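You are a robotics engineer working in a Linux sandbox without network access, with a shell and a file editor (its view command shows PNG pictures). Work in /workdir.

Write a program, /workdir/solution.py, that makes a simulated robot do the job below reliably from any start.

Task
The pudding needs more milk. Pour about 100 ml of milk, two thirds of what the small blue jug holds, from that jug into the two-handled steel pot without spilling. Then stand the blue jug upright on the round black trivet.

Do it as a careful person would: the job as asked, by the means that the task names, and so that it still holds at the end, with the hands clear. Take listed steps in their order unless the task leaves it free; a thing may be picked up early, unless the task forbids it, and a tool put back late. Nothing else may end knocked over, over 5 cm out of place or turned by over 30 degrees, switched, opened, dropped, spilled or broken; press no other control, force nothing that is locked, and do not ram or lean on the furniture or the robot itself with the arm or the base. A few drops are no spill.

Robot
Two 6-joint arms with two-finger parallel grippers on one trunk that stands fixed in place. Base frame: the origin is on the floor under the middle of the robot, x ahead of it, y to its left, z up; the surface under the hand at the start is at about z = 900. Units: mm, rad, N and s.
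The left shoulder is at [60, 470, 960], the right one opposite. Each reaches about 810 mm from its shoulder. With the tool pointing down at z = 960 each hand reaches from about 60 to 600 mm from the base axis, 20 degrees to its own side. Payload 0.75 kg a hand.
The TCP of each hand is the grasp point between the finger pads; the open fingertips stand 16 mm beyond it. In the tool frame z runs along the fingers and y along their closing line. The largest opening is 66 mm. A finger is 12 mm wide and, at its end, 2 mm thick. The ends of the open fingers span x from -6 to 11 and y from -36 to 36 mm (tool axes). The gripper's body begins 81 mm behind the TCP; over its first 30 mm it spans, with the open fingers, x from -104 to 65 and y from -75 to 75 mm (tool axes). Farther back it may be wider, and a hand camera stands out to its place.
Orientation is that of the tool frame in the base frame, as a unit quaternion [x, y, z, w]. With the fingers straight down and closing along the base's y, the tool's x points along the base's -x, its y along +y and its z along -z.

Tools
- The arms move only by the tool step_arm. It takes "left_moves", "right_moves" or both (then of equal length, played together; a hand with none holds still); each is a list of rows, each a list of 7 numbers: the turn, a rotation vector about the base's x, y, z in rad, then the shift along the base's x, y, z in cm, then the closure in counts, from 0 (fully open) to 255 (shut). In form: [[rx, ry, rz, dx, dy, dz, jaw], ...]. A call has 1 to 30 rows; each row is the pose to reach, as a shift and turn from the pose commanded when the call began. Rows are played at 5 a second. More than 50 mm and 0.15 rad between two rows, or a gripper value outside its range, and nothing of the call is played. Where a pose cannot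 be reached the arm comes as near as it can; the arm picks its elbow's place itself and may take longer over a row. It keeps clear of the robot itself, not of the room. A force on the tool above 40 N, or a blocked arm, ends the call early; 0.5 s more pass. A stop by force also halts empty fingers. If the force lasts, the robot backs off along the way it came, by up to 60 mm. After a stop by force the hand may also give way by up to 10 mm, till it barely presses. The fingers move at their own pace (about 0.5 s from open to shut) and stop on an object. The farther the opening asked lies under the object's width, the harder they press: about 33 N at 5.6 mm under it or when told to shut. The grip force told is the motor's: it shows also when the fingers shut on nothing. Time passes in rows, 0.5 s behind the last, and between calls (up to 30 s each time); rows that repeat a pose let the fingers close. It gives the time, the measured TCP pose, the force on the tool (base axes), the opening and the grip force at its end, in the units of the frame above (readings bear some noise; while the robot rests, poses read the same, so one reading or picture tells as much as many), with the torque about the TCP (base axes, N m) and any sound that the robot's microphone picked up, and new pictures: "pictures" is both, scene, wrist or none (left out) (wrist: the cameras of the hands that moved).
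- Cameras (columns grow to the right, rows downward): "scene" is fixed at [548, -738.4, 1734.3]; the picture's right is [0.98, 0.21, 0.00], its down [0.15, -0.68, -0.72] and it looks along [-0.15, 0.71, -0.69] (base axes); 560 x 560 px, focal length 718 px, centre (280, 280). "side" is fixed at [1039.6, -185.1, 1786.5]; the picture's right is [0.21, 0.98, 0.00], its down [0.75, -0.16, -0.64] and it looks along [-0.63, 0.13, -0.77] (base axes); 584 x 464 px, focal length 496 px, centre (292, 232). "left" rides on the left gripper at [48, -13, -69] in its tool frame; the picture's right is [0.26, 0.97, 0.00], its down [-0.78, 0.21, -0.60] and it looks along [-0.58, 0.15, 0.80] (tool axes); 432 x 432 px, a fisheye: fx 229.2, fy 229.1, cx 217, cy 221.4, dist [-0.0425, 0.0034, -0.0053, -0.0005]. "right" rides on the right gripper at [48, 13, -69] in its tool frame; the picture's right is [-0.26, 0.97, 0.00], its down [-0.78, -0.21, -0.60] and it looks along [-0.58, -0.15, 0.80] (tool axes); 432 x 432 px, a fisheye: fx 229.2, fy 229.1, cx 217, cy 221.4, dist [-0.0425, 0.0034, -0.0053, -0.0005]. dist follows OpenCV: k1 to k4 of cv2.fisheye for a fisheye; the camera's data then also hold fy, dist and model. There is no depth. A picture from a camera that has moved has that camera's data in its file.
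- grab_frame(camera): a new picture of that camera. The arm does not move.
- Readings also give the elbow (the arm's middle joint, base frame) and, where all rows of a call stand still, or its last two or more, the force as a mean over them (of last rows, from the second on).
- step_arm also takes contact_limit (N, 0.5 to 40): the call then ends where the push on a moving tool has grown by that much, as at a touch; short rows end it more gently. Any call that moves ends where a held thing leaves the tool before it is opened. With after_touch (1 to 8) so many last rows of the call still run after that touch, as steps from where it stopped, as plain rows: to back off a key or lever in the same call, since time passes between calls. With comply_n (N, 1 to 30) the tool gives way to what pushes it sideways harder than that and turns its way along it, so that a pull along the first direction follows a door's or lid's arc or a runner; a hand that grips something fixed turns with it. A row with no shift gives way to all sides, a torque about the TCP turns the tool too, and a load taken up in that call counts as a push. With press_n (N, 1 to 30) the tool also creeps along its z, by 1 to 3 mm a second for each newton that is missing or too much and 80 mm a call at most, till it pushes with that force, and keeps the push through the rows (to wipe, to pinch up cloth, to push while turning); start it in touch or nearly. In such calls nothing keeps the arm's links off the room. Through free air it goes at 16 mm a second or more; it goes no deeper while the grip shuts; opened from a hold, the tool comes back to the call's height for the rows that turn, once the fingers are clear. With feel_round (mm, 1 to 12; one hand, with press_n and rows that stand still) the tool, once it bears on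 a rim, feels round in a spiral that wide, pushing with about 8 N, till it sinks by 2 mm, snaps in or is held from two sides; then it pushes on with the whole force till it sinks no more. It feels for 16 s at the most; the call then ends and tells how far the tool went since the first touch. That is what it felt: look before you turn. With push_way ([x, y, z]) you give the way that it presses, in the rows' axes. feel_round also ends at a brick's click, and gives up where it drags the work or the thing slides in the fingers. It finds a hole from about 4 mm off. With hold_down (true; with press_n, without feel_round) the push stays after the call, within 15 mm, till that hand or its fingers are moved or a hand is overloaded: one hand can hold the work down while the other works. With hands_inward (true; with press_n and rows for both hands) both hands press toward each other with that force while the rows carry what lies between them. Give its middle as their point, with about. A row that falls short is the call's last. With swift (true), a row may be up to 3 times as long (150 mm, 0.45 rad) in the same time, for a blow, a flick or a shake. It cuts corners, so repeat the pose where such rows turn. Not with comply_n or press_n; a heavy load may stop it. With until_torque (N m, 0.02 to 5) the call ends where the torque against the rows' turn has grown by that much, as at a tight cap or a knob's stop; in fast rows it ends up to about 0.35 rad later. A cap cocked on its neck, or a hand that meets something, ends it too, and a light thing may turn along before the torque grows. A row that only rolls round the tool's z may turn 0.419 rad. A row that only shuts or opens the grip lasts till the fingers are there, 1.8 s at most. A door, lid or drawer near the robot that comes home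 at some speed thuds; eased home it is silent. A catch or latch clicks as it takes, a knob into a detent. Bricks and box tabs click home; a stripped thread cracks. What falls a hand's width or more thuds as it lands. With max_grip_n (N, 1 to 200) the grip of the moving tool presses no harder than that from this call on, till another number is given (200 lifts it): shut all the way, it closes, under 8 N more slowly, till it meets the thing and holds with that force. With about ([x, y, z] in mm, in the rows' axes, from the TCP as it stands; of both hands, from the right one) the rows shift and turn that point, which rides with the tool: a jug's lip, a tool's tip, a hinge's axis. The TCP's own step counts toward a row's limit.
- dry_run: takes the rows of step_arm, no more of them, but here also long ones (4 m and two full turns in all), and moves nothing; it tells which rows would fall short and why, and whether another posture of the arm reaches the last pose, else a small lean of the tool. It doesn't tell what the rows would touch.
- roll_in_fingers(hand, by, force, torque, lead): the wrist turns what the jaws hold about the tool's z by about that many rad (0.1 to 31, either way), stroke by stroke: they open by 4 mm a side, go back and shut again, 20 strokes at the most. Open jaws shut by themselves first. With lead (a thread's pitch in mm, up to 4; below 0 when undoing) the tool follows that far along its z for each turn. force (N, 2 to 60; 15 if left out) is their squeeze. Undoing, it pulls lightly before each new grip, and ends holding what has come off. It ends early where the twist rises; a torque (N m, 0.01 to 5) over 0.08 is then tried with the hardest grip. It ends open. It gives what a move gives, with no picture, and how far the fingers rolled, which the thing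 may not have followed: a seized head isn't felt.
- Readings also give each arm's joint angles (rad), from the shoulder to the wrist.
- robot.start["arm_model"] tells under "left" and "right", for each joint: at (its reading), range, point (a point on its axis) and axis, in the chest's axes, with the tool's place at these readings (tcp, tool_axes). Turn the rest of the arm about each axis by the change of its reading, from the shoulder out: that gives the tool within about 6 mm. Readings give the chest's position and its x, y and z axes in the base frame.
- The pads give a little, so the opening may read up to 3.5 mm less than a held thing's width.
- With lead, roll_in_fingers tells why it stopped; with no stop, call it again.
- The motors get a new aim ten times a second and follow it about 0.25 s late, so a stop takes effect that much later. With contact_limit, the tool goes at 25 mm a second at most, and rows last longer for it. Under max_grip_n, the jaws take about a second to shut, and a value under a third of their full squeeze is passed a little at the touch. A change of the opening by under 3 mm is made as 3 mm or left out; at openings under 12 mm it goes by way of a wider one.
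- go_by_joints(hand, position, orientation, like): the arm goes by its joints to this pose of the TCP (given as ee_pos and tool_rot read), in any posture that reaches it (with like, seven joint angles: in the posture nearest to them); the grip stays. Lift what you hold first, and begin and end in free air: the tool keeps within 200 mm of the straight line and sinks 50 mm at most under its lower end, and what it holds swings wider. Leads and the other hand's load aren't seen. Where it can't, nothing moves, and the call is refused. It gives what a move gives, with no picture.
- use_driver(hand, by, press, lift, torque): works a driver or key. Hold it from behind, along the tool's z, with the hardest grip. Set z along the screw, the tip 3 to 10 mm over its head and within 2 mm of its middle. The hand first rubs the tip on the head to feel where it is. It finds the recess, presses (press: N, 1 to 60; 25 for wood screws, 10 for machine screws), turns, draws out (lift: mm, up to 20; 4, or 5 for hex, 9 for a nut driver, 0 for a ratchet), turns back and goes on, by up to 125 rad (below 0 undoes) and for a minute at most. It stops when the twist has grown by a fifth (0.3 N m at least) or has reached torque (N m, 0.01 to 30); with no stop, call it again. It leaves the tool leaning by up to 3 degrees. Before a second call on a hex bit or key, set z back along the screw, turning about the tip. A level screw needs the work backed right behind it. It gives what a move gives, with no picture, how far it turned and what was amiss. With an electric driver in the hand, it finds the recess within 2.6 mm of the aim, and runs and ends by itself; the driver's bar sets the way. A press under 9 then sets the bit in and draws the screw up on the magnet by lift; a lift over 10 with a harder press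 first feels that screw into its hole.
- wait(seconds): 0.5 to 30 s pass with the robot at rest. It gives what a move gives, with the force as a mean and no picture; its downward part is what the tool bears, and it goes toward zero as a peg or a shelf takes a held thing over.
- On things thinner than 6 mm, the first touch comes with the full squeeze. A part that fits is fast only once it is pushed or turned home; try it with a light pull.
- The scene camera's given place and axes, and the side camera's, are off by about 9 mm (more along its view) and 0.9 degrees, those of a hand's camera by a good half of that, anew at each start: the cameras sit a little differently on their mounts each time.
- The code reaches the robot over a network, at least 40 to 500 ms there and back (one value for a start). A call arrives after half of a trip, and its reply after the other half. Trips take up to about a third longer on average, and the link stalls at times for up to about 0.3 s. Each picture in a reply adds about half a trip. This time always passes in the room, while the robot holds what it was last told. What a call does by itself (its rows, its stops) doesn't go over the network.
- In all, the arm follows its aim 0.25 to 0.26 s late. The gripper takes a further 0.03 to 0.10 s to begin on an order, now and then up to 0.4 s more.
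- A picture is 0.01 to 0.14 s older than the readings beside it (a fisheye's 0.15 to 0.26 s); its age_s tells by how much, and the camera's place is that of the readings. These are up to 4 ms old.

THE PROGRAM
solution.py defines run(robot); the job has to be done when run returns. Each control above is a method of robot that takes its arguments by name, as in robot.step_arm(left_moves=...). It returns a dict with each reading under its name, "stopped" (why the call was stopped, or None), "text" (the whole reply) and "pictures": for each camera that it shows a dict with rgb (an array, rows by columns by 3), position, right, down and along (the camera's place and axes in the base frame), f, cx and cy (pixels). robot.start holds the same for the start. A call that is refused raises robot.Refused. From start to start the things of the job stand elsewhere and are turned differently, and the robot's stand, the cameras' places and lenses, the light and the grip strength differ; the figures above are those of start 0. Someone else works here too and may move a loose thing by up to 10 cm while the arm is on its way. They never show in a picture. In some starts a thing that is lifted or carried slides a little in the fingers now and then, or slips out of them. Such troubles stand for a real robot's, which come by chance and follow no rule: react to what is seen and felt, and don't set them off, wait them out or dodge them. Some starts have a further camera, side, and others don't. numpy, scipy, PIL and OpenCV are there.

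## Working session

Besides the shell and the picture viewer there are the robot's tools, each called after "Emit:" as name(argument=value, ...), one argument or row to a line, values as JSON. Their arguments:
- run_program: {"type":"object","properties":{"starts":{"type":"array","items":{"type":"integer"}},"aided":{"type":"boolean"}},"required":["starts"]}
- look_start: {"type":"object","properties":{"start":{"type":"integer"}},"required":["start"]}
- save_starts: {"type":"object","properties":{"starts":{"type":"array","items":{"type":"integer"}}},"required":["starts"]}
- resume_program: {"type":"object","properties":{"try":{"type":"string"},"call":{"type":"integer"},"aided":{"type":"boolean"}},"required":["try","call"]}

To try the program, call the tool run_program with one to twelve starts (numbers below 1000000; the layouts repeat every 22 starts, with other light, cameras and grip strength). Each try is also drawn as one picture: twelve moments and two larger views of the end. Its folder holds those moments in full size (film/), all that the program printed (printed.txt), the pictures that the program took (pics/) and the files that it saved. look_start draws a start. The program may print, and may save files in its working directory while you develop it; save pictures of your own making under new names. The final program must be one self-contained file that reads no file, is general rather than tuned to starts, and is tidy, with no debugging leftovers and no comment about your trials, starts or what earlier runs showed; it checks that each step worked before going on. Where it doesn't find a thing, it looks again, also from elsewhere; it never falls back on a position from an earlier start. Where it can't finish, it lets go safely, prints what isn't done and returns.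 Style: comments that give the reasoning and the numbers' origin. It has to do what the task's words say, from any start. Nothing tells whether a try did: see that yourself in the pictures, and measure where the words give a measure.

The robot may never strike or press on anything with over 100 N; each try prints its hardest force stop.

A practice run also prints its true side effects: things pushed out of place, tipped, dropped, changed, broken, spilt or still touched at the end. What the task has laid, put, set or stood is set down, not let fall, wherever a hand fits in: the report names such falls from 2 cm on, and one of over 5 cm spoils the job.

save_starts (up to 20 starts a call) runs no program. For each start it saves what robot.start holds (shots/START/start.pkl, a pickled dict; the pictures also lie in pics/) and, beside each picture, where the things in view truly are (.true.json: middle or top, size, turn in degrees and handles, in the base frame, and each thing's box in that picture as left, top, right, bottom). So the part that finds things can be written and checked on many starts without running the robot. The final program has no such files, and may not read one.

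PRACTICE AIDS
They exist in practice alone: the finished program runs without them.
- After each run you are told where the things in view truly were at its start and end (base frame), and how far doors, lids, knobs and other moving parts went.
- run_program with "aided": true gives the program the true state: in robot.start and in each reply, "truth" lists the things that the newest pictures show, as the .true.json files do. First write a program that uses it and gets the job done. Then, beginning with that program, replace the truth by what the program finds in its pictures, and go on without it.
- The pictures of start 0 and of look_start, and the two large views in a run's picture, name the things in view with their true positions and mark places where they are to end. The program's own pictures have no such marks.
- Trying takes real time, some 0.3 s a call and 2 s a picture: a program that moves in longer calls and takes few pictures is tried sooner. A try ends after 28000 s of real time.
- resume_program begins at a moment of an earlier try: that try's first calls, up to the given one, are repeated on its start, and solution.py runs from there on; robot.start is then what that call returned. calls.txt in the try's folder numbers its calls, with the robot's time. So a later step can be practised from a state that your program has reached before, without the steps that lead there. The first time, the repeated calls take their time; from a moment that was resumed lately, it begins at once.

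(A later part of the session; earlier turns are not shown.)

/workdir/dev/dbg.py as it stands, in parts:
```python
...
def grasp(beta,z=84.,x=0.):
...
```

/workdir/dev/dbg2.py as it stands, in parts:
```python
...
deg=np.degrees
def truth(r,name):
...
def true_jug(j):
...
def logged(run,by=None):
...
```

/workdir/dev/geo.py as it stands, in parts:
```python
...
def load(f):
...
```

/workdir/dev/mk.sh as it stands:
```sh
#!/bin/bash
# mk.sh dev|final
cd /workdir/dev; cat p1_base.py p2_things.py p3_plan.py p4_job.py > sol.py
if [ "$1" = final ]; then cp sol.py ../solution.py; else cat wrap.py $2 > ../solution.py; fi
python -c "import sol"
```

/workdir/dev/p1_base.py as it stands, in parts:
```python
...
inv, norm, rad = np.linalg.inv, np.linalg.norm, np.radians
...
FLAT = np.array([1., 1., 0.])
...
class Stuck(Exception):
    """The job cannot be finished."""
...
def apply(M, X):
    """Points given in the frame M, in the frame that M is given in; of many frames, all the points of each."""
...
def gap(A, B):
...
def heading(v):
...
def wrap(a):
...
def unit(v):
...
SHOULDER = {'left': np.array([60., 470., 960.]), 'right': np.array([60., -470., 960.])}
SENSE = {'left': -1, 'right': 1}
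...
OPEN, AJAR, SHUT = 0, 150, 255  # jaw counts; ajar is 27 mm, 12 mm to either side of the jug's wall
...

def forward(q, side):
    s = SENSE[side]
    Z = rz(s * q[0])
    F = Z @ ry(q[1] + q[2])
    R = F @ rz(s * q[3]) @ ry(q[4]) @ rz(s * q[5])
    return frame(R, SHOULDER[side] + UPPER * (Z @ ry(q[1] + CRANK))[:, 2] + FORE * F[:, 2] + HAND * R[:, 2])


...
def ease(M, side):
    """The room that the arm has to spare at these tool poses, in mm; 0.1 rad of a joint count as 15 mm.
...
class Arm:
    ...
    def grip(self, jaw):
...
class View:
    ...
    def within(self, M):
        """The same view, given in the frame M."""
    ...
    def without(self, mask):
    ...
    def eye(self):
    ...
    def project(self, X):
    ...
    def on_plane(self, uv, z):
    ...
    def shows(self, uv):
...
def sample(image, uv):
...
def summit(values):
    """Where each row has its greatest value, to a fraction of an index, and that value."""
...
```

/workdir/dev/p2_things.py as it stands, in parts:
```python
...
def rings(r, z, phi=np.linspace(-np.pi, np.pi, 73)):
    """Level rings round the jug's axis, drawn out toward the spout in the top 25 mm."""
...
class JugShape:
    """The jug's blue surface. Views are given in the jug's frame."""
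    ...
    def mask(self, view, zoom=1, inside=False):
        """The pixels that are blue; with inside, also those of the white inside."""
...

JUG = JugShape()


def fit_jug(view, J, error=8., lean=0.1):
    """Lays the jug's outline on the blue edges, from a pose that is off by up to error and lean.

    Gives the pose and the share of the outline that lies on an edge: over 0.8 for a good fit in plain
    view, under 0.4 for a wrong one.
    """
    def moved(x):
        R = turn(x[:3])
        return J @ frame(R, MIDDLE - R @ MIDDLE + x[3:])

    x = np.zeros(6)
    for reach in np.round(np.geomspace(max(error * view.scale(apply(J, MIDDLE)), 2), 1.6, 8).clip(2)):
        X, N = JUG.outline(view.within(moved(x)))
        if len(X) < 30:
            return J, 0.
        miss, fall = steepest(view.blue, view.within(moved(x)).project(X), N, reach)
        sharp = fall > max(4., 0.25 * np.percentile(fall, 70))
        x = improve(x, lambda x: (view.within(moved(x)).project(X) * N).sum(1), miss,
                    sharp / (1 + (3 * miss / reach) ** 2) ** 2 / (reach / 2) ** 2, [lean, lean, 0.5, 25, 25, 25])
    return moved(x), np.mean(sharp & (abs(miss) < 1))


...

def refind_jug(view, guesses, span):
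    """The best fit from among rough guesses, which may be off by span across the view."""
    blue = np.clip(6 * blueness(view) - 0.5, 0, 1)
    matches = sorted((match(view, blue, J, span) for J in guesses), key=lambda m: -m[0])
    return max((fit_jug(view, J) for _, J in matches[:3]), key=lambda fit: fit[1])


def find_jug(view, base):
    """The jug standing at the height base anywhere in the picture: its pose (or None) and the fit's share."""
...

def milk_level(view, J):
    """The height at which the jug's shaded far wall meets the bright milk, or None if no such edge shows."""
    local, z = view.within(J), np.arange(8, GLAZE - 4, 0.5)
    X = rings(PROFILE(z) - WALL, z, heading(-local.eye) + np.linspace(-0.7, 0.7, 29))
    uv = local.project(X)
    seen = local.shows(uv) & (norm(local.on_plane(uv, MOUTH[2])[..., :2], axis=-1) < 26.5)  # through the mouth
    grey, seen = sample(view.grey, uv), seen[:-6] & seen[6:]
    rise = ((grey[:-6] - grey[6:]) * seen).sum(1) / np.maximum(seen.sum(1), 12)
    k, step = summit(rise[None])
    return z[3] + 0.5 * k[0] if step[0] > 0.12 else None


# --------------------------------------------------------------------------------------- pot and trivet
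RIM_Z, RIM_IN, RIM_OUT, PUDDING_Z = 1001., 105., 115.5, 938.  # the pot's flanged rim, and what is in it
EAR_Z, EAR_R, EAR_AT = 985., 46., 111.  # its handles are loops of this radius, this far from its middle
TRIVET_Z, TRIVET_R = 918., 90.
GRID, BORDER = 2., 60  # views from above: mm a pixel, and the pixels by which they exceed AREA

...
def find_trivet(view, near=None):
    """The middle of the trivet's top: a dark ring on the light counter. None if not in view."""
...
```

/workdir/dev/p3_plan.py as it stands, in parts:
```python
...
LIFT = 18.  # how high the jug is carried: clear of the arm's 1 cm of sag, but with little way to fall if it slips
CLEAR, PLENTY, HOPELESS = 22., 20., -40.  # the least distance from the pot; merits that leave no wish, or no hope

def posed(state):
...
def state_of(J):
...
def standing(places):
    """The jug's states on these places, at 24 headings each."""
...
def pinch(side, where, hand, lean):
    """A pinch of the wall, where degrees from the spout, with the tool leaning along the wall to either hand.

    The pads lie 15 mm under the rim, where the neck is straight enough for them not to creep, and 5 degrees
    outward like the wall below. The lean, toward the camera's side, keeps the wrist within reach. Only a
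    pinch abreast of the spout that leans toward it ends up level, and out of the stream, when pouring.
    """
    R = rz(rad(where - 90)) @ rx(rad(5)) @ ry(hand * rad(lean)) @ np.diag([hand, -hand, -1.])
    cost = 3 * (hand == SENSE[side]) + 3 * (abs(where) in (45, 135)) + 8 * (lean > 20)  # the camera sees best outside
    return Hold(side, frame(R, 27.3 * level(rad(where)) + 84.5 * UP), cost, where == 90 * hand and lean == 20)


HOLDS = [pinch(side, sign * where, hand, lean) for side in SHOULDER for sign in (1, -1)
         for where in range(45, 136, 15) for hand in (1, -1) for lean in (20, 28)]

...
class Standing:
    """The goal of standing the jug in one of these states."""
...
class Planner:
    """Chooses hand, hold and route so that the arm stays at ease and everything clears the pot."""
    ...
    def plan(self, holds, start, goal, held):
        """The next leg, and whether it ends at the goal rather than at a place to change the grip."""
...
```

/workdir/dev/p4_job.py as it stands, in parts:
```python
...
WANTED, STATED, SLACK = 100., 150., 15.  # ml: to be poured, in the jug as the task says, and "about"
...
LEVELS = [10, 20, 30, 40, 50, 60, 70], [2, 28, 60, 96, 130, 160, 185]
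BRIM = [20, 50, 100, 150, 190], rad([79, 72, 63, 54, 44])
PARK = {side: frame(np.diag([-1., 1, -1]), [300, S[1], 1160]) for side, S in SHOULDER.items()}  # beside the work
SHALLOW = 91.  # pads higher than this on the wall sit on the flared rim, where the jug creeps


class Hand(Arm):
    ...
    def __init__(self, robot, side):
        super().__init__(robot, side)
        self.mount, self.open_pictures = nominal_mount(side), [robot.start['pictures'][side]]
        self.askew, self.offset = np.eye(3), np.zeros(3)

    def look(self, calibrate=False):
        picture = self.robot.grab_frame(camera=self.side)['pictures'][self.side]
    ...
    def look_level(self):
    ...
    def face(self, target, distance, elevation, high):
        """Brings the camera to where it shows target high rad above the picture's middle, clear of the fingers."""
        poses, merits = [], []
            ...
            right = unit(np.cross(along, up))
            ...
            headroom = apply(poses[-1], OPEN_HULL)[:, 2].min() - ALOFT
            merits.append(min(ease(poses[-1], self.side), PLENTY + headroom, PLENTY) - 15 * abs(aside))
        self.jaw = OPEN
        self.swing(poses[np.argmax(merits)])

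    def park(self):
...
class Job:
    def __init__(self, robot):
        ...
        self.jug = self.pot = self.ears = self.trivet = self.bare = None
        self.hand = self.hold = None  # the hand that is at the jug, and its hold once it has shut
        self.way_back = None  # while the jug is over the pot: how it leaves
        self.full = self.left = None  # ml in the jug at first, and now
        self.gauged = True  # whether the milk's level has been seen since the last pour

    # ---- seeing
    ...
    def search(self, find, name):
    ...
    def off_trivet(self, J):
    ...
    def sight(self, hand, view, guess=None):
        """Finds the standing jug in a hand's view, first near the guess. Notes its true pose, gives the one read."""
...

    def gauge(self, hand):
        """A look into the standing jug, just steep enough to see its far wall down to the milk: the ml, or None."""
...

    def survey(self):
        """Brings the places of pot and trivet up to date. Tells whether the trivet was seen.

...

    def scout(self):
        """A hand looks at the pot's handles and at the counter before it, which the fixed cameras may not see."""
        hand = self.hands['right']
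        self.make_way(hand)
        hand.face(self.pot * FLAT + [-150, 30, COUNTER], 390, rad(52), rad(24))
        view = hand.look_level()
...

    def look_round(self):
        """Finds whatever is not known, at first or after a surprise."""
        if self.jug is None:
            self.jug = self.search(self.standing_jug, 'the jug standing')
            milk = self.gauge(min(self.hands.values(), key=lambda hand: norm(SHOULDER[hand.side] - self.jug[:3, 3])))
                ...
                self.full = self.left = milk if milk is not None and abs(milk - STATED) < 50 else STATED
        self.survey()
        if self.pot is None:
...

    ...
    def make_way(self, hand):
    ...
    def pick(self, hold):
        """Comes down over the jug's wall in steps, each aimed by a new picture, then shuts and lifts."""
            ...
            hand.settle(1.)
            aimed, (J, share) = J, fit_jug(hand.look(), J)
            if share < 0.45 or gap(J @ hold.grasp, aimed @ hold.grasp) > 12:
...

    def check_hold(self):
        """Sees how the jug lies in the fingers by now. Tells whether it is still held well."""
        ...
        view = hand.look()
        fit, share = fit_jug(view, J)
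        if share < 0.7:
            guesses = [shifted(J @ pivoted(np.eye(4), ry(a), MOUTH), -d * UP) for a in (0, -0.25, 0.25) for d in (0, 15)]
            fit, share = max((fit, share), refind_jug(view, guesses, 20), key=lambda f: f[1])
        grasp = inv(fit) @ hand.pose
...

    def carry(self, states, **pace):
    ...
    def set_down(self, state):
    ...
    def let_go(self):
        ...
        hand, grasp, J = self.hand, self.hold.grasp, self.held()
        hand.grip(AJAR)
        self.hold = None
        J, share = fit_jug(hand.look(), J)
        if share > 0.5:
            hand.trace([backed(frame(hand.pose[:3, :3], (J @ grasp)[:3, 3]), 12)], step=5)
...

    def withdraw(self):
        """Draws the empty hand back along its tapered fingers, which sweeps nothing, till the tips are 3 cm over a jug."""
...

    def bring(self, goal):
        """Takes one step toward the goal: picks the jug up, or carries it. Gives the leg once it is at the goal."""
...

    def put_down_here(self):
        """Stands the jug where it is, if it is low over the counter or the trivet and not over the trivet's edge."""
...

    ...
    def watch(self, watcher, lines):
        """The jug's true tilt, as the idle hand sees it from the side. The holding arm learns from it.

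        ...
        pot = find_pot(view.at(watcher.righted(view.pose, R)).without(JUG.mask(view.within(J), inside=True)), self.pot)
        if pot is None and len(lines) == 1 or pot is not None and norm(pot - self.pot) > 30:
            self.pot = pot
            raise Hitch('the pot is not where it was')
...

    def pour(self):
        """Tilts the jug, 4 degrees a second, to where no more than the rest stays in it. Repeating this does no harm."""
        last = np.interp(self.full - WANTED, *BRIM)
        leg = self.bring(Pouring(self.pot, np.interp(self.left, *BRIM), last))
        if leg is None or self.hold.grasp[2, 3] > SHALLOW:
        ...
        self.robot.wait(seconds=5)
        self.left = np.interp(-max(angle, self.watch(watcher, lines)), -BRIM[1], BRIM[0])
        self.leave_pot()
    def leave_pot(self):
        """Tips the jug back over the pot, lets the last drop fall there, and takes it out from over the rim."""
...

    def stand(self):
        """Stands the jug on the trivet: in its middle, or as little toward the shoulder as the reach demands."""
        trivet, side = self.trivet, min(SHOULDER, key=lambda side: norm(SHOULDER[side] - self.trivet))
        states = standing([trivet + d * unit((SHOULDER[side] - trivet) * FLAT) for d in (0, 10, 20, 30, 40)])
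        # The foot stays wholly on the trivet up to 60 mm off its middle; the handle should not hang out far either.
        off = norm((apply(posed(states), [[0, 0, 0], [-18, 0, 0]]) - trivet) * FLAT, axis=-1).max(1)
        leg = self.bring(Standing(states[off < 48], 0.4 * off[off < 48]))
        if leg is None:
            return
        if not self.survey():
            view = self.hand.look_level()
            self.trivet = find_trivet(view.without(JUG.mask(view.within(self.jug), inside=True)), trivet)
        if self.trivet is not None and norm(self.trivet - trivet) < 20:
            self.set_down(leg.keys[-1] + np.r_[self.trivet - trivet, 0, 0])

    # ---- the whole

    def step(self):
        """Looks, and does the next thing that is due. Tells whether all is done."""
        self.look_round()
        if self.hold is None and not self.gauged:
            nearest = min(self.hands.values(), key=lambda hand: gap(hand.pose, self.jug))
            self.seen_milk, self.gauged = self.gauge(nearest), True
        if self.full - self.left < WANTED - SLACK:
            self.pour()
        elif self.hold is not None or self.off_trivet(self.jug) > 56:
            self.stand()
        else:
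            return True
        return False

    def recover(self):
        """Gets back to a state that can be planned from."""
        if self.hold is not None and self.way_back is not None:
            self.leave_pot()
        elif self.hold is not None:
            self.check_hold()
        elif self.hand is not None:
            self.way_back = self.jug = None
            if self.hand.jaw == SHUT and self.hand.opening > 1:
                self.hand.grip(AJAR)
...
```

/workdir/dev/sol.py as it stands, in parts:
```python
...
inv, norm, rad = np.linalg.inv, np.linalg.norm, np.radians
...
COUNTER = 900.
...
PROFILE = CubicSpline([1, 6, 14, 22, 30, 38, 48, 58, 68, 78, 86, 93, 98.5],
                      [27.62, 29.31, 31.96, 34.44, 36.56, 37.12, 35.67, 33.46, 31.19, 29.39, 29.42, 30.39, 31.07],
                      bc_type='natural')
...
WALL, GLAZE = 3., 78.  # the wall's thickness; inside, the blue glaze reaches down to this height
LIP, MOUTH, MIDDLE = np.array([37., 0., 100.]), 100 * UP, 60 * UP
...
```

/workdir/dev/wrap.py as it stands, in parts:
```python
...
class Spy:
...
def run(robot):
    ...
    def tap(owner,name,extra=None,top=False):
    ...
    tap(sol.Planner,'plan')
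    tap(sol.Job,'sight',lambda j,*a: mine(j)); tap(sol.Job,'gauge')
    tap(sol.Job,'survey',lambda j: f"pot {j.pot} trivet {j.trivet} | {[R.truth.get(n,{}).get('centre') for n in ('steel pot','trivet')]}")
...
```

View /workdir/dev/out.png

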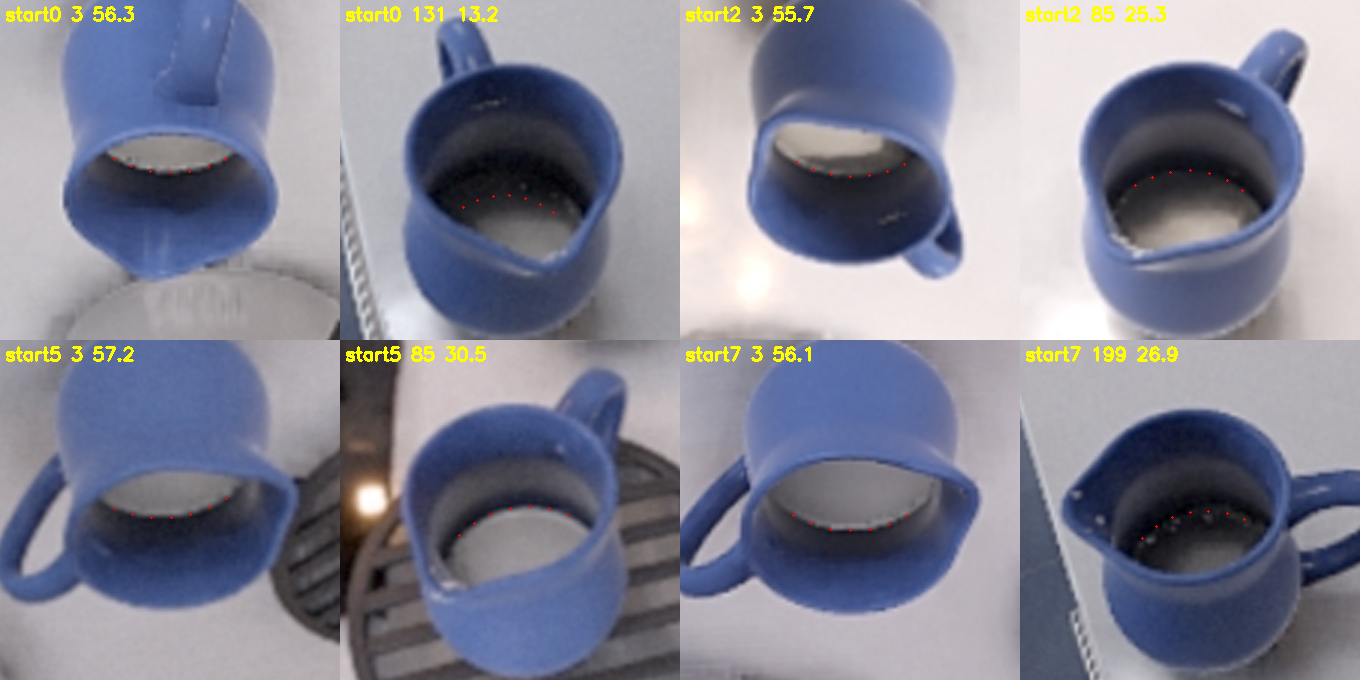

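```bash
cd /workdir/dev; for s in 0 2 5 7; do echo start $s; grep -E " watch " ../runs/015_start$s/log.txt | tail -4 | sed -E 's/askew.*mid/mid/' | cut -c1-170; done; cat > t17.py <<'E'
from dbg2 import *
np.set_printoptions(precision=0,linewidth=200)
for run in sys.argv[1:]:
    for i,v,r in logged(run,by=('gauge',))[:2]:
        J,s=find_jug(v,COUNTER); J,s=fit_jug(v,J)
        local, z = v.within(J), np.arange(8, GLAZE - 4, 0.5)
        X = rings(PROFILE(z) - WALL, z, heading(-local.eye) + np.linspace(-0.7, 0.7, 29))
        uv = local.project(X)
        seen = local.shows(uv) & (norm(local.on_plane(uv, MOUTH[2])[..., :2], axis=-1) < 26.5)
        g=np.where(seen,sample(v.soft.mean(2),uv),np.nan)
        import warnings; warnings.simplefilter('ignore')
        m=np.nanmedian(g,1)
        print(run,i,' '.join(f'{a:.0f}:{b:.0f}' for a,b in zip(z[::4],m[::4]) if b==b))
E
python t17.py 015_start0 015_start2 015_start5 015_start7 013_start0
```

```text
start 0
92 161s watch 1.140 deg 65.3 lip [-11.  -8.  62.] mid [ 598.  -28. 1092.] yaw 62 tilt 65.3 | true [593.0, -22.0, 1089.0] yaw 62.0 tilt 66 F24
94 164s watch 1.218 deg 69.8 lip [-13. -10.  66.] mid [ 596.  -31. 1101.] yaw 61 tilt 69.8 | true [590.0, -26.0, 1098.0] yaw 63.0 tilt 70 F24
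96 166s watch 1.273 deg 72.9 lip [-15.  -9.  69.] mid [ 594.  -33. 1109.] yaw 60 tilt 72.9 | true [588.0, -27.0, 1104.0] yaw 64.0 tilt 73 F8
98 173s watch 1.269 deg 72.7 lip [-15. -10.  69.] mid [ 594.  -33. 1108.] yaw 60 tilt 72.7 | true [588.0, -28.0, 1103.0] yaw 64.0 tilt 73 F3
start 2
45 68s watch 1.148 deg 65.8 lip [-15.  -7.  65.] mid [ 542.  -58. 1096.] yaw 64 tilt 65.8 | true [543.0, -54.0, 1096.0] yaw 64.0 tilt 66 F5
47 70s watch 1.225 deg 70.2 lip [ -9. -13.  65.] mid [ 546.  -66. 1101.] yaw 66 tilt 70.2 | true [546.0, -62.0, 1103.0] yaw 63.0 tilt 70 F5
49 72s watch 1.269 deg 72.7 lip [-14.  -7.  65.] mid [ 543.  -62. 1104.] yaw 61 tilt 72.7 | true [543.0, -58.0, 1106.0] yaw 59.0 tilt 73 F4
51 78s watch 1.267 deg 72.6 lip [-13.  -7.  65.] mid [ 542.  -62. 1104.] yaw 64 tilt 72.6 | true [543.0, -58.0, 1104.0] yaw 59.0 tilt 73 F3
start 5
42 77s watch 1.100 deg 63.0 lip [-24.  21.  62.] mid [ 527.  -69. 1090.] yaw -52 tilt 63.0 | true [515.0, -79.0, 1088.0] yaw -63.0 tilt 62 F24
44 81s watch 1.199 deg 68.7 lip [-22.  26.  75.] mid [ 518.  -67. 1110.] yaw -70 tilt 68.7 | true [506.0, -77.0, 1107.0] yaw -77.0 tilt 68 F5
46 84s watch 1.250 deg 71.6 lip [-20.  22.  67.] mid [ 522.  -67. 1104.] yaw -63 tilt 71.6 | true [509.0, -79.0, 1101.0] yaw -72.0 tilt 71 F6
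48 91s watch 1.265 deg 72.5 lip [-20.  22.  66.] mid [ 522.  -68. 1105.] yaw -60 tilt 72.5 | true [508.0, -80.0, 1098.0] yaw -71.0 tilt 71 F5
start 7
158 263s watch 1.131 deg 64.8 lip [-13.  -5.  62.] mid [ 621.  -69. 1092.] yaw 57 tilt 64.8 | true [626.0, -81.0, 1097.0] yaw 59.0 tilt 65 F23
160 266s watch 1.212 deg 69.4 lip [-14. -10.  61.] mid [ 621.  -77. 1096.] yaw 54 tilt 69.4 | true [625.0, -88.0, 1100.0] yaw 59.0 tilt 69 F24
162 268s watch 1.280 deg 73.3 lip [-15.  -8.  70.] mid [ 617.  -76. 1110.] yaw 59 tilt 73.3 | true [622.0, -87.0, 1113.0] yaw 65.0 tilt 73 F20
164 275s watch 1.283 deg 73.5 lip [-15.  -7.  70.] mid [ 617.  -76. 1110.] yaw 59 tilt 73.5 | true [623.0, -87.0, 1114.0] yaw 66.0 tilt 73 F12
015_start0 3 36:115 38:114 40:111 42:109 44:107 46:105 48:104 50:106 52:105 54:84 56:52 58:26 60:18 62:18 64:19 66:19 68:20 70:20 72:20
015_start0 131 8:23 10:19 12:16 14:13 16:11 18:10 20:9 22:8 24:7 26:5 28:3 30:3 32:4 34:5 36:6 38:8 40:9 42:12 44:14 46:17 48:18 50:20 52:21 54:22 56:23 58:24 60:25 62:26 64:27 66:27 68:28 70:28 72:28
015_start2 3 32:156 34:153 36:146 38:129 40:99 42:68 44:52 46:48 48:47 50:47 52:44 54:34 56:23 58:18 60:16 62:17 64:17 66:17 68:18 70:19 72:19
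015_start2 85 8:47 10:37 12:30 14:25 16:21 18:19 20:17 22:16 24:14 26:9 28:7 30:8 32:9 34:11 36:13 38:17 40:20 42:24 44:28 46:30 48:33 50:35 52:36 54:38 56:40 58:41 60:42 62:43 64:45 66:46 68:46 70:46 72:45
015_start5 3 32:100 34:100 36:98 38:96 40:94 42:92 44:90 46:87 48:86 50:85 52:84 54:74 56:51 58:29 60:17 62:14 64:15 66:16 68:16 70:17 72:18
015_start5 85 8:116 10:115 12:113 14:111 16:108 18:107 20:105 22:105 24:108 26:110 28:96 30:58 32:28 34:18 36:19 38:21 40:25 42:29 44:34 46:38 48:42 50:44 52:46 54:46 56:46 58:47 60:47 62:46 64:46 66:45 68:43 70:40 72:38
015_start7 3 16:92 18:92 20:92 22:93 24:93 26:94 28:93 30:92 32:91 34:91 36:89 38:88 40:86 42:84 44:82 46:82 48:81 50:83 52:84 54:68 56:45 58:28 60:21 62:19 64:20 66:20 68:20 70:21 72:20
015_start7 199 8:27 10:21 12:17 14:14 16:11 18:8 20:8 22:10 24:11 26:10 28:5 30:4 32:5 34:5 36:6 38:7 40:9 42:12 44:14 46:16 48:18 50:19 52:21 54:22 56:22 58:23 60:24 62:26 64:27 66:28 68:28 70:28 72:27
013_start0 3 36:117 38:115 40:112 42:110 44:108 46:106 48:105 50:106 52:104 54:85 56:51 58:25 60:18 62:19 64:20 66:20 68:20 70:19 72:20
013_start0 124 8:25 10:21 12:17 14:14 16:12 18:11 20:10 22:9 24:8 26:7 28:4 30:3 32:4 34:4 36:6 38:8 40:11 42:13 44:16 46:18 48:20 50:22 52:22 54:23 56:24 58:26 60:27 62:28 64:29 66:30 68:31 70:30 72:29
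```

```bash
cd /workdir; python - <<'E'
import json,glob,os
j=json.load(open('shots/0/pics/'+[f for f in os.listdir('shots/0/pics') if 'scene' in f and 'true' in f][0]))
print({k:v for k,v in j.items() if k!='things'})
for t in j['things']: print(t)
print('no side:',[s for s in range(40) if not glob.glob(f'shots/{s}/pics/*side*')])
for s in range(22):
    d={}
    for k in (s,s+22):
      for g in glob.glob(f'shots/{k}/pics/*.true.json'):
        for t in json.load(open(g))['things']:
            c=t.get('centre') or t.get('top')
            if t['name'] not in ('milk jug','steel pot','trivet') and c and c[0]<760 and -330<c[1]<480 and c[2]>895: d[t['name']]=[round(x) for x in c]
    print(s,d)
E
```

```text
{'time_s': 0.0}
{'name': 'milk jug', 'centre': [365.0, 111.0, 950.0], 'size': [115.0, 75.0, 100.0], 'yaw': 125.0, 'tilt': 0, 'foot_top_z': [900.0, 1000.0], 'handles': [[334.0, 155.0, 964.0]], 'box': [252, 220, 298, 295]}
{'name': 'steel pot', 'centre': [580.0, -70.0, 951.0], 'size': [313.0, 231.0, 101.0], 'yaw': -90.0, 'tilt': 0, 'foot_top_z': [900.0, 1001.0], 'box': [312, 269, 483, 443]}
{'name': 'trivet', 'top': [584.0, 285.0, 918.0], 'size': [122.0, 122.0], 'yaw': 0.0}
{'name': 'ramekin', 'centre': [647.0, -525.0, 932.0], 'size': [90.0, 88.0, 46.0], 'yaw': -53.0, 'tilt': 0, 'foot_top_z': [909.0, 955.0]}
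{'name': 'ramekin', 'centre': [647.0, -395.0, 932.0], 'size': [90.0, 88.0, 46.0], 'yaw': -90.0, 'tilt': 0, 'foot_top_z': [909.0, 955.0]}
{'name': 'trivet', 'centre': [584.0, 285.0, 909.0], 'size': [180.0, 180.0, 18.0], 'yaw': 0.0, 'tilt': 0, 'foot_top_z': [900.0, 918.0], 'box': [361, 192, 463, 262]}
no side: []
0 {}
1 {}
2 {}
3 {}
4 {}
5 {}
6 {}
7 {}
8 {}
9 {}
10 {}
11 {}
12 {}
13 {}
14 {}
15 {}
16 {}
17 {}
18 {}
19 {}
20 {}
21 {}
```

View /workdir/start0/pics/000_side.png

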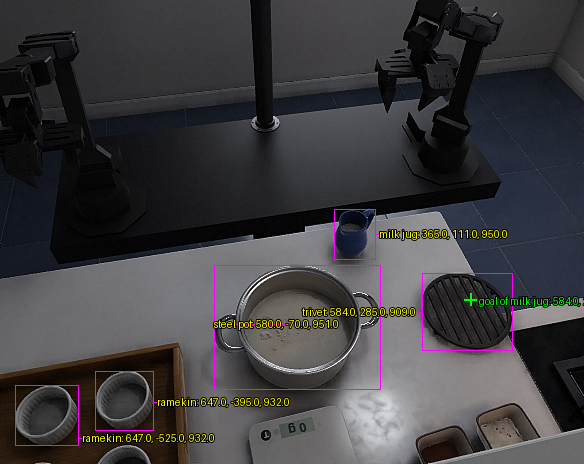

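```bash
cd /workdir/dev; python - <<'E'
import pickle
print([s for s in range(40) if 'side' not in pickle.load(open(f'../shots/{s}/start.pkl','rb'))['pictures']])
E
python - <<'E'
import re
def sub(f,a,b,n=1):
    s=open(f).read(); assert s.count(a)>=1,(f,a); assert n==0 or s.count(a)==n,(f,a,s.count(a)); open(f,'w').write(s.replace(a,b))
p='p2_things.py'
sub(p,'''def fit_jug(view, J, error=8., lean=0.1):
    """Lays the jug's outline on the blue edges, from a pose that is off by up to error and lean.

    Gives the pose and the share of the outline that lies on an edge: over 0.8 for a good fit in plain
    view, under 0.4 for a wrong one.
    """''','''def fit_jug(view, J, lean=0.1, twist=0.5):
    """Lays the jug's outline on the blue edges, from a pose that is off by up to 8 mm, lean and twist.

    Gives the pose and the share of the outline that lies on an edge: over 0.8 for a good fit in plain
    view, under 0.4 for a wrong one.
    """''')
sub(p,'max(error * view.scale','max(8 * view.scale')
sub(p,'[lean, lean, 0.5, 25, 25, 25]','[lean, lean, twist, 25, 25, 25]')
sub(p,'''JUG = JugShape()
''','''JUG = JugShape()
KNOWN = 0.02  # twist for fits from close by, where neither spout nor handle may show in the outline
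''')
sub(p,'def refind_jug(view, guesses, span):','def refind_jug(view, guesses, span, twist=0.5):')
sub(p,'return max((fit_jug(view, J) for _, J in matches[:3])','return max((fit_jug(view, J, twist=twist) for _, J in matches[:3])')
s=open(p).read()
a=s.index('def milk_level'); b=s.index('# --------------------------------------------------------------------------------------- pot and trivet')
s=s[:a]+'''def milk_level(view, J):
    """The height at which the jug's shaded far wall meets the milk, or None if no such edge shows.

    The wall is darkest just over the milk. Farther down, the edge of a shadow on the milk may be stronger.
    """
    local, z = view.within(J), np.arange(8, GLAZE - 4, 0.5)
    X = rings(PROFILE(z) - WALL, z, heading(-local.eye) + np.linspace(-0.7, 0.7, 29))
    uv = local.project(X)
    seen = local.shows(uv) & (norm(local.on_plane(uv, MOUTH[2])[..., :2], axis=-1) < 26.5)  # through the mouth
    grey, both = sample(view.grey, uv), seen[:-6] & seen[6:]
    darkest = z[np.argmin([np.median(row[some]) if some.sum() > 8 else np.inf for row, some in zip(grey, seen)])]
    rise = ((grey[:-6] - grey[6:]) * both).sum(1) / np.maximum(both.sum(1), 12)
    k, step = summit(rise[None] * (z[3:-3] > darkest - 9))
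    return z[3] + 0.5 * k[0] if step[0] > 0.1 else None


'''+s[b:]
open(p,'w').write(s)
p='p3_plan.py'
sub(p,"+ 8 * (lean > 20)  # the camera sees best outside","+ (lean - 20)  # the camera sees best outside")
sub(p,"for hand in (1, -1) for lean in (20, 28)]","for hand in (1, -1) for lean in (20, 28, 36)\n         if lean < 36 or hand == sign]  # at 36 degrees the camera would come down on the handle")
E
./mk.sh dev; python t16.py 015_start0 015_start2 015_start5 015_start7 013_start0 >/dev/null; cat > t15.py <<'E'
from dbg2 import *
for run in sys.argv[1:]:
    for i,v,r in logged(run,by=('gauge',))[:2]:
        J,s=find_jug(v,COUNTER); J,s=fit_jug(v,J); print(run,i,milk_level(v,J))
run='015_start7'
L=pickle.load(open(f'/workdir/runs/{run}/log.pkl','rb'))
for tw in (0.5,0.05,0.02,0.01):
  res=[]
  for i,v,r in logged(run,by=('pick','check_hold')):
    t=None
    for k in range(i,0,-1):
        t=truth(L[k][2],'milk jug')
        if t: break
    if t['tilt']>4: continue
    J,s=refind_jug(v,[true_jug(t)],25,tw)
    res.append(deg(wrap(heading(-J[:3,0])-rad(t['yaw']))))
  print(tw,np.round(res))
E
python t15.py 015_start0 015_start2 015_start5 015_start7 013_start0;  python t8.py 7 13 18 9 6 12 20
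```

```text
[]
015_start0 3 56.33008205498669
015_start0 131 25.947371193968106
015_start2 3 55.73754566823076
015_start2 85 25.342614434033106
015_start5 3 57.20680964507842
015_start5 85 30.512276602787622
015_start7 3 56.137342670738164
015_start7 199 26.859319295519153
013_start0 3 56.189072100833364
013_start0 124 26.470575783234548
0.5 [  1.   1.   0.   2.   2.   2.   0.  -0.   3.   4.   3.   2.   3.   3.   4.   3.   3.   3.   3.   2.   2.   3.   3.   1.   1.   1.   3. -14.   3.   6.   6.  22.  -4.
  -5. -11.  -4. -12. -11.  -9.  -8.]
0.05 [ 1.  1.  0.  0.  1.  1.  1. -0.  3.  3.  2.  1.  2.  2.  2.  3.  3.  3.  3.  2.  2.  2.  2.  1.  1.  1.  2.  1.  1.  1.  1.  1.  1.  0.  0.  1.  0.  0.  0.  0.]
0.02 [ 0.  0. -0.  0.  0.  0.  1.  0. -0. -1. -0.  0.  1.  1.  1.  2.  1.  2.  2.  2.  2.  1.  1.  1.  1.  1.  1.  1.  1.  1.  1.  1.  1.  0.  1.  1.  0.  1.  0.  1.]
0.01 [ 0.  0. -0.  0.  0.  0.  1.  0. -1. -1. -1. -0.  1.  1.  1. -0.  0.  1.  1.  2.  1.  0.  1.  1.  1.  1.  1.  1.  1.  1.  1.  1.  1.  0.  1.  1.  0.  1.  0.  1.]
7 tr [665. 193.] d665 dpot 324 jug [449. 141.] 77 [l -7 e24@32 c53 w-90 l36 [346. -42.]] [r 18 e39@0 c47 w-60 l21 [346. -84.]] [r 18 e42@0 c24 w-90 l21 POUR] [r -22 e10@32 c21 w-90 l21 [346. -84.]] [l -22 e12@32 c35 w60 l36 [629. 210.]] 0.7 40.0
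13 tr [642. 197.] d643 dpot 274 jug [419. 184.] 36 [l 14 e27@32 c76 w-90 l21 [346.   0.]] [r 14 e21@40 c24 w-90 l21 POUR] [r -9 e24@32 c29 w-90 l21 [346. -42.]] [l -9 e23@32 c38 w60 l36 [615. 210.]] 0.6 30.0
18 tr [657. 282.] d626 dpot 312 jug [381.  89.] 52 [l 2 e19@32 c65 w-120 l28 [346. -42.]] [r 2 e11@45 c24 w-90 l21 POUR] [r -3 e24@32 c42 w-90 l21 [346. -42.]] [l -3 e19@32 c35 w60 l36 [647. 285.]] 0.5 10.0
9 tr [619. 268.] d594 dpot 332 jug [427. 217.] 51 [l 0 e11@44 c24 w90 l21 POUR] [l 4 e20@32 c49 w90 l21 [581. 282.]] 0.0 40.0
6 tr [619. 235.] d606 dpot 318 jug [303. 178.] 62 [l 19 e43@32 c75 w-90 l21 [296.   0.]] [r 20 e45@43 c24 w-90 l21 POUR] [r 2 e26@32 c26 w-90 l21 [296. -42.]] [l 2 e19@32 c29 w60 l28 [601. 243.]] 0.4 20.0
12 tr [605. 209.] d604 dpot 303 jug [376. 168.] 94 [l 14 e21@32 c65 w60 l21 [298.   0.]] [r 14 e26@43 c24 w90 l21 POUR] [r 3 e45@32 c26 w90 l21 [298. -42.]] [l 3 e21@32 c37 w60 l28 [587. 218.]] 0.4 20.0
20 tr [596. 197.] d602 dpot 324 jug [378. 129.] -50 [l 19 e43@32 c94 w-60 l21 [296.   0.]] [r 19 e45@42 c24 w-90 l21 POUR] [r 3 e26@32 c26 w-90 l21 [296. -42.]] [l 3 e22@32 c54 w60 l28 [578. 206.]] 0.4 20.0
```

```bash
cd /workdir/dev; cp p4_job.py p4_old.py; cat > ed.py <<'E'
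def sub(f,a,b,n=1):
    s=open(f).read(); assert s.count(a)>=1,(f,a); assert n==0 or s.count(a)==n,(f,a,s.count(a)); open(f,'w').write(s.replace(a,b))
def cut(f,a,b,new):
    s=open(f).read(); i=s.index(a); j=len(s) if b is None else s.index(b,i); open(f,'w').write(s[:i]+new+s[j:])
E
python - <<'E'
from ed import *
sub('p2_things.py','KNOWN = 0.02','KNOWN = 0.04')
sub('p3_plan.py','22., 20., -40.','22., 20., -50.')
p='p4_job.py'
sub(p,'''        self.askew, self.offset = np.eye(3), np.zeros(3)
''','''        self.askew, self.offset = np.eye(3), np.zeros(3)
        self.unlucky = []  # where it was when something went wrong; the next look is taken from elsewhere
''')
sub(p,'''            merits.append(min(ease(poses[-1], self.side), PLENTY + headroom, PLENTY) - 15 * abs(aside))
''','''            failures = sum(gap(poses[-1], M) < 50 for M in self.unlucky)
            merits.append(min(ease(poses[-1], self.side), PLENTY + headroom, PLENTY) - 15 * abs(aside) - 20 * failures)
''')
sub(p,'''        self.full = self.left = None  # ml in the jug at first, and now
        self.gauged = True  # whether the milk's level has been seen since the last pour
''','''        self.full, self.left = None, STATED  # ml in the jug at first, and now
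        self.gauged = False  # whether a hand has looked into the jug since it was found or last poured from
        self.misread = 0.  # by how much the tilt was overrated in an earlier pour
        self.troubled = False  # whether a hitch has yet to be recovered from
''')
cut(p,'    def gauge(self, hand):','    def survey(self):','''    def gauge(self, expected):
        """A look into the standing jug, just steep enough to see its far wall down to the milk: the ml, or None."""
        hand = self.hands[nearest(self.jug[:3, 3])]
        self.make_way(hand)
        depth = MOUTH[2] - np.interp(expected, *LEVELS[::-1])
        hand.face(apply(self.jug, MOUTH), 190, np.arctan((depth + 18) / 58), rad(18))
        view = hand.look()
        height = milk_level(view, self.sight(hand, view))
        return None if height is None else np.interp(height, *LEVELS)

    def check_milk(self):
        """Sees how much is in the jug. A glint may pass for the milk's edge, so a surprise has to show twice."""
        seen = self.gauge(self.left)
        if seen is None or abs(seen - self.left) > 12:
            first, seen = seen, self.gauge(self.left - 25)
            if seen is None or first is not None and abs(seen - first) > 10:
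                seen = self.left
        if self.full is None:
            self.full = self.left = seen
        elif self.left < self.full:
            self.misread += (np.interp(self.left, *BRIM) - np.interp(seen, *BRIM)) / 2  # half: it may not recur
            self.left = seen
        self.gauged = True

''')
sub(p,'''        hand = self.hands['right']
        self.make_way(hand)
        hand.face(self.pot * FLAT + [-150, 30, COUNTER], 390, rad(52), rad(24))''','''        hand = self.hands[nearest(self.pot)]
        self.make_way(hand)
        hand.face(self.pot * FLAT + [-150, 30 * SENSE[hand.side], COUNTER], 390, rad(52), rad(24))''')
cut(p,'''            self.jug = self.search(self.standing_jug''','        self.survey()','''            self.jug, self.gauged = self.search(self.standing_jug, 'the jug standing'), False
        if self.hold is None and not self.gauged:
            self.check_milk()
''')
sub(p,"aimed, (J, share) = J, fit_jug(hand.look(), J)","aimed, (J, share) = J, fit_jug(hand.look(), J, twist=KNOWN)")
sub(p,"        fit, share = fit_jug(view, J)\n","        fit, share = fit_jug(view, J, twist=KNOWN)\n")
sub(p,"refind_jug(view, guesses, 20), key","refind_jug(view, guesses, 20, KNOWN), key")
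sub(p,'''        hand.grip(AJAR)
        self.hold = None
        J, share = fit_jug(hand.look(), J)
''','''        self.hold = None
        hand.grip(AJAR)
        J, share = fit_jug(hand.look(), J, twist=KNOWN)
''')
cut(p,'    def bring(self, goal):','    def put_down_here','''    def planner(self):
        return Planner(self.pot, self.ears, self.trivet, self.bare)

    def bring(self, goal):
        """Takes one step toward the goal: picks the jug up, or carries it. Gives the leg once it is at the goal."""
        held = self.hold is not None
        leg, final = self.planner().plan([self.hold] if held else HOLDS, state_of(self.jug), goal, held)
        if leg.merit < HOPELESS:
            raise Stuck('the arms cannot reach far enough')
        if not held:
            self.pick(leg.hold)
            return None
        way, planned = norm(np.diff(leg.path[:, :3], axis=0), axis=1).sum(), np.array([self.pot, self.trivet])
        for part in np.array_split(leg.path, int(way / 90) + 1):
            self.carry(part, step=7, twist=0.05)
            if not self.check_hold() and self.put_down_here():
                return None
            self.survey()
            if norm([self.pot, self.trivet] - planned, axis=1).max() > 30:
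                return None  # one of them has been moved
        if not final:
            self.set_down(leg.keys[-1])
        return leg if final else None

''')
sub(p,'''        if pot is None and len(lines) == 1 or pot is not None and norm(pot - self.pot) > 30:
''','''        if pot is not None and norm(pot - self.pot) > 50:  # from so low, its distance is judged only to 3 cm
''')
sub(p,'''        last = np.interp(self.full - WANTED, *BRIM)
        leg =''','''        if self.hold is not None and self.hold.grasp[2, 3] > SHALLOW:
            self.hold = self.hold._replace(pours=False)  # so the plan will have it stood down and gripped anew
        last = np.interp(self.full - WANTED, *BRIM) + self.misread
        leg =''')
sub(p,"np.interp(-max(angle, self.watch(watcher, lines)), -BRIM[1], BRIM[0])","np.interp(self.misread - max(angle, self.watch(watcher, lines)), -BRIM[1], BRIM[0])")
cut(p,'    def stand(self):',None,'''    def stand(self):
        """Stands the jug on the trivet: in its middle, or as little toward the shoulder as the reach demands."""
        if self.hold is not None and self.off_trivet(self.jug) < 40 and self.put_down_here():
            return
        trivet = self.trivet
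        states = standing([trivet + d * unit((SHOULDER[nearest(trivet)] - trivet) * FLAT) for d in (0, 10, 20, 30, 40)])
        off = norm((apply(posed(states), [[0, 0, 0], [-18, 0, 0]]) - trivet) * FLAT, axis=-1).max(1)
        leg = self.bring(Standing(states[off < 45], 0.4 * off[off < 45]))
        if leg is None:
            return
        if not self.survey():
            view = self.hand.look_level()
            self.trivet = find_trivet(view.without(JUG.mask(view.within(self.jug), inside=True)), trivet)
        if self.trivet is not None and norm(self.trivet - trivet) < 20:
            self.set_down(leg.keys[-1] + np.r_[self.trivet - trivet, 0, 0])

    # ---- the whole

    @property
    def poured(self):
        return 0. if self.full is None else self.full - self.left

    @property
    def placed(self):
        return self.hold is None and self.jug is not None and self.off_trivet(self.jug) < ON_TRIVET

    def work(self):
        """Looks, and does the next thing that is due. Tells whether all is done."""
        self.look_round()
        if self.poured < WANTED - SLACK:
            self.pour()
        elif not self.placed:
            self.stand()
        else:
            return True
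        return False

    def leave_off(self):
        """Stands the jug down if it is still held, else parks the hands. Tells whether they are parked."""
        if self.hold is None:
            for hand in self.hands.values():
                hand.park()
            return True
        if not self.put_down_here():
            stops = self.planner().stops
            if not len(stops):
                raise Stuck('there is no place to stand the jug')
            leg = self.bring(Standing(stops))
            if leg is not None:
                self.set_down(leg.keys[-1])
        return False

    def recover(self):
        """Gets back to a state that can be planned from."""
        for hand in self.hands.values():
            hand.unlucky.append(hand.pose)
        if self.hold is not None and self.way_back is not None:
            self.leave_pot()
        elif self.hold is not None:
            self.check_hold()
        elif self.hand is not None:
            self.way_back = self.jug = None
            if 1 < self.hand.opening < 20:
                self.hand.grip(AJAR)
            self.withdraw()
        self.troubled = False

    def persist(self, step, hitches):
        """Repeats a step till it is done, through so many hitches at the most."""
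        for _ in range(50):
            try:
                if self.troubled:
                    self.recover()
                if step():
                    return
            except Hitch as hitch:
                print(f'Hitch: {hitch}.')
                self.troubled, hitches = True, hitches - 1
                if hitches < 0:
                    break
        raise Stuck('trying again does not help')


def run(robot):
    job = Job(robot)
    for step, hitches in (job.work, 10), (job.leave_off, 5):
        try:
            job.persist(step, hitches)
        except Stuck as reason:
            print(f'Giving up: {reason}.')
    amount_right = abs(job.poured - WANTED) <= SLACK
    print(f"{'Done' if amount_right else 'Not done'}: about {job.poured:.0f} of {WANTED:.0f} ml are poured.")
    print('Done: the jug stands on the trivet.' if job.placed else 'Not done: the jug does not stand on the trivet.')
''')
sub(p,'''SHALLOW = 91.  # pads higher than this on the wall sit on the flared rim, where the jug creeps
''','''SHALLOW = 91.  # pads higher than this on the wall sit on the flared rim, where the jug creeps
ON_TRIVET = 52.  # this far off the trivet's middle, the jug's foot is still 1 cm inside its edge
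''')
sub('p1_base.py','''def forward(q, side):''','''def nearest(place):
    return min(SHOULDER, key=lambda side: norm(SHOULDER[side] - place))


def forward(q, side):''')
sub('wrap.py',"tap(sol.Job,'gauge')","tap(sol.Job,'gauge'); tap(sol.Job,'check_milk',lambda j: f'full {j.full:.0f} left {j.left:.0f} misread {deg(j.misread):.1f}')")
E
./mk.sh dev; cat > summ.py <<'E'
import sys,re,glob
# one-paragraph digest of each run
for pat in sys.argv[1:]:
  for d in sorted(glob.glob(f'/workdir/runs/{pat}*')):
    try: L=open(d+'/log.txt').read().splitlines()
    except OSError: continue
    out=[]; fmax=0; last=''
    for l in L:
        w=l.split()
        if len(w)<3: continue
        m=re.search(r' F(\d+)$',l); fmax=max(fmax,int(m[1])) if m else fmax
        if w[2]=='plan':
            m=re.search(r'Leg\((\S+) (\w+)',l); s=f"{m[2][0]}{m[1]}{'' if 'True' in l else '>'}"; out.append(s)
        elif w[2]=='gauge': out.append('G'+w[3][:5])
        elif w[2]=='!': out.append('!'+' '.join(w[3:8])+f'@{w[0]}')
        elif w[2]=='check_hold' and w[3]=='False': out.append(f'slid@{w[0]}')
        elif w[2]=='watch': last=re.search(r'deg (\S+)',l)[1]+'/'+l.split('tilt')[-1].split()[0]+' lip'+re.search(r'lip (\[.*?\])',l)[1].replace(' ','')
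        elif w[2]=='touch_down': out.append('td')
        elif w[2]=='cpu': out.append(f'{w[1]} cpu{w[3]}')
        elif 'Traceback' in l: out.append('CRASH')
    print(d.split('/')[-1],' '.join(out),'| tilt',last,'F',fmax)
E
python summ.py 015
```

```text
015_start0 G148.9 l16> l14> td r13 r20 r5> td G10.41 l6 l2 slid@158 td l7 l6 slid@197 td l9 l5 td 421s cpu16 | tilt 72.7/73 lip[-15.-10.69.] F 30
015_start2 G147.2 r19> r18 r8> td G45.09 l8 l8 td 204s cpu11 | tilt 72.6/73 lip[-13.-7.65.] F 29
015_start5 G151.6 l15 l12 l16 td G61.84 170s cpu8 | tilt 72.5/71 lip[-20.22.66.] F 27
015_start7 G148.4 l-10> l-6> td r18> r19> td r19 r19 !watch the pot is not@135 r20 r-59> td G49.95 l-54 l-49 l-45 l-47 l-48 426s cpu20 | tilt 73.5/73 lip[-15.-7.70.] F 40
```

Emit:
run_program(
  starts=[7,13,18],
  aided=true,
)

```text
start 7: the program ran to its end; ended at 432 s after 297 calls; force stops 0; side effects: none; picture: runs/016_start7/film.png
truly, at the start (base frame, mm): milk jug middle [445.0, 123.0, 950.0], turned -103.0 degrees; steel pot middle [580.0, -120.0, 951.0], turned -90.0 degrees; trivet top [665.0, 193.0, 918.0], turned -87.0 degrees; ramekin middle [647.0, -445.0, 932.0], turned -90.0 degrees; ramekin middle [647.0, -575.0, 932.0], turned -53.0 degrees
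truly, at the end (base frame, mm): milk jug middle [633.0, 184.0, 968.0], turned -46.0 degrees; steel pot middle [580.0, -120.0, 951.0], turned -90.0 degrees; trivet top [665.0, 193.0, 918.0], turned -87.0 degrees; ramekin middle [647.0, -445.0, 932.0], turned -90.0 degrees; ramekin middle [647.0, -575.0, 932.0], turned -53.0 degrees
truly, parts that move: top baking drawer unit drawer slides from 0 (shut) to 470 (open) mm: 0 at the start, 0 to 0 on the way, 0 at the end; oven temperature dial turns from 0 (shut) to 260 (open) degrees: 0 at the start, 0 to 0 on the way, 0 at the end; front right knob turns from 0 (shut) to 160 (open) degrees: 0 at the start, 0 to 0 on the way, 0 at the end; back right knob turns from 0 (shut) to 160 (open) degrees: 0 at the start, 0 to 0 on the way, 0 at the end; back left knob turns from 0 (shut) to 160 (open) degrees: 0 at the start, 0 to 0 on the way, 0 at the end; second baking drawer unit drawer slides from 0 (shut) to 470 (open) mm: 0 at the start, 0 to 0 on the way, 0 at the end; kitchen scale tare button slides from 0 (shut) to 2 (open) mm: -0 at the start, -0 to -0 on the way, -0 at the end; front left knob turns from 0 (shut) to 160 (open) degrees: 0 at the start, 0 to 0 on the way, 0 at the end
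Done: about 102 of 100 ml are poured.
Done: the jug stands on the trivet.

start 13: the program ran to its end; ended at 293 s after 192 calls; force stops 0; side effects: none; picture: runs/016_start13/film.png
truly, at the start (base frame, mm): milk jug middle [404.0, 173.0, 950.0], turned -144.0 degrees; steel pot middle [580.0, -70.0, 951.0], turned -90.0 degrees; trivet top [642.0, 197.0, 918.0], turned -94.0 degrees; ramekin middle [647.0, -525.0, 932.0], turned -53.0 degrees; ramekin middle [647.0, -395.0, 932.0], turned -90.0 degrees
truly, at the end (base frame, mm): milk jug middle [625.0, 192.0, 968.0], turned -29.0 degrees; steel pot middle [580.0, -70.0, 951.0], turned -90.0 degrees; trivet top [642.0, 197.0, 918.0], turned -94.0 degrees; ramekin middle [647.0, -525.0, 932.0], turned -53.0 degrees; ramekin middle [647.0, -395.0, 932.0], turned -90.0 degrees
truly, parts that move: top baking drawer unit drawer slides from 0 (shut) to 470 (open) mm: 0 at the start, 0 to 0 on the way, 0 at the end; oven temperature dial turns from 0 (shut) to 260 (open) degrees: 0 at the start, 0 to 0 on the way, 0 at the end; second baking drawer unit drawer slides from 0 (shut) to 470 (open) mm: 0 at the start, 0 to 0 on the way, 0 at the end; kitchen scale tare button slides from 0 (shut) to 2 (open) mm: -0 at the start, -0 to -0 on the way, -0 at the end; front right knob turns from 0 (shut) to 160 (open) degrees: 0 at the start, 0 to 0 on the way, 0 at the end; back right knob turns from 0 (shut) to 160 (open) degrees: 0 at the start, 0 to 0 on the way, 0 at the end; back left knob turns from 0 (shut) to 160 (open) degrees: 0 at the start, 0 to 0 on the way, 0 at the end
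Done: about 94 of 100 ml are poured.
Done: the jug stands on the trivet.

start 18: the program ran to its end; ended at 338 s after 238 calls; force stops 0; side effects: none; picture: runs/016_start18/film.png
truly, at the start (base frame, mm): milk jug middle [370.0, 75.0, 950.0], turned -128.0 degrees; steel pot middle [580.0, -20.0, 951.0], turned -90.0 degrees; trivet top [657.0, 282.0, 918.0], turned 102.0 degrees; ramekin middle [647.0, -475.0, 932.0], turned -53.0 degrees; ramekin middle [647.0, -345.0, 932.0], turned -90.0 degrees; ramekin middle [647.0, -605.0, 932.0], turned -16.0 degrees
truly, at the end (base frame, mm): milk jug middle [627.0, 273.0, 968.0], turned -30.0 degrees; steel pot middle [580.0, -20.0, 951.0], turned -90.0 degrees; trivet top [657.0, 282.0, 918.0], turned 102.0 degrees; ramekin middle [647.0, -475.0, 932.0], turned -53.0 degrees; ramekin middle [647.0, -345.0, 932.0], turned -90.0 degrees; ramekin middle [647.0, -605.0, 932.0], turned -16.0 degrees
truly, parts that move: top baking drawer unit drawer slides from 0 (shut) to 470 (open) mm: 0 at the start, 0 to 0 on the way, 0 at the end; oven temperature dial turns from 0 (shut) to 260 (open) degrees: 0 at the start, 0 to 0 on the way, 0 at the end; second baking drawer unit drawer slides from 0 (shut) to 470 (open) mm: 0 at the start, 0 to 0 on the way, 0 at the end; kitchen scale tare button slides from 0 (shut) to 2 (open) mm: -0 at the start, -0 to -0 on the way, -0 at the end; front right knob turns from 0 (shut) to 160 (open) degrees: 0 at the start, 0 to 0 on the way, 0 at the end; back right knob turns from 0 (shut) to 160 (open) degrees: 0 at the start, 0 to 0 on the way, 0 at the end
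Done: about 98 of 100 ml are poured.
Done: the jug stands on the trivet.
```

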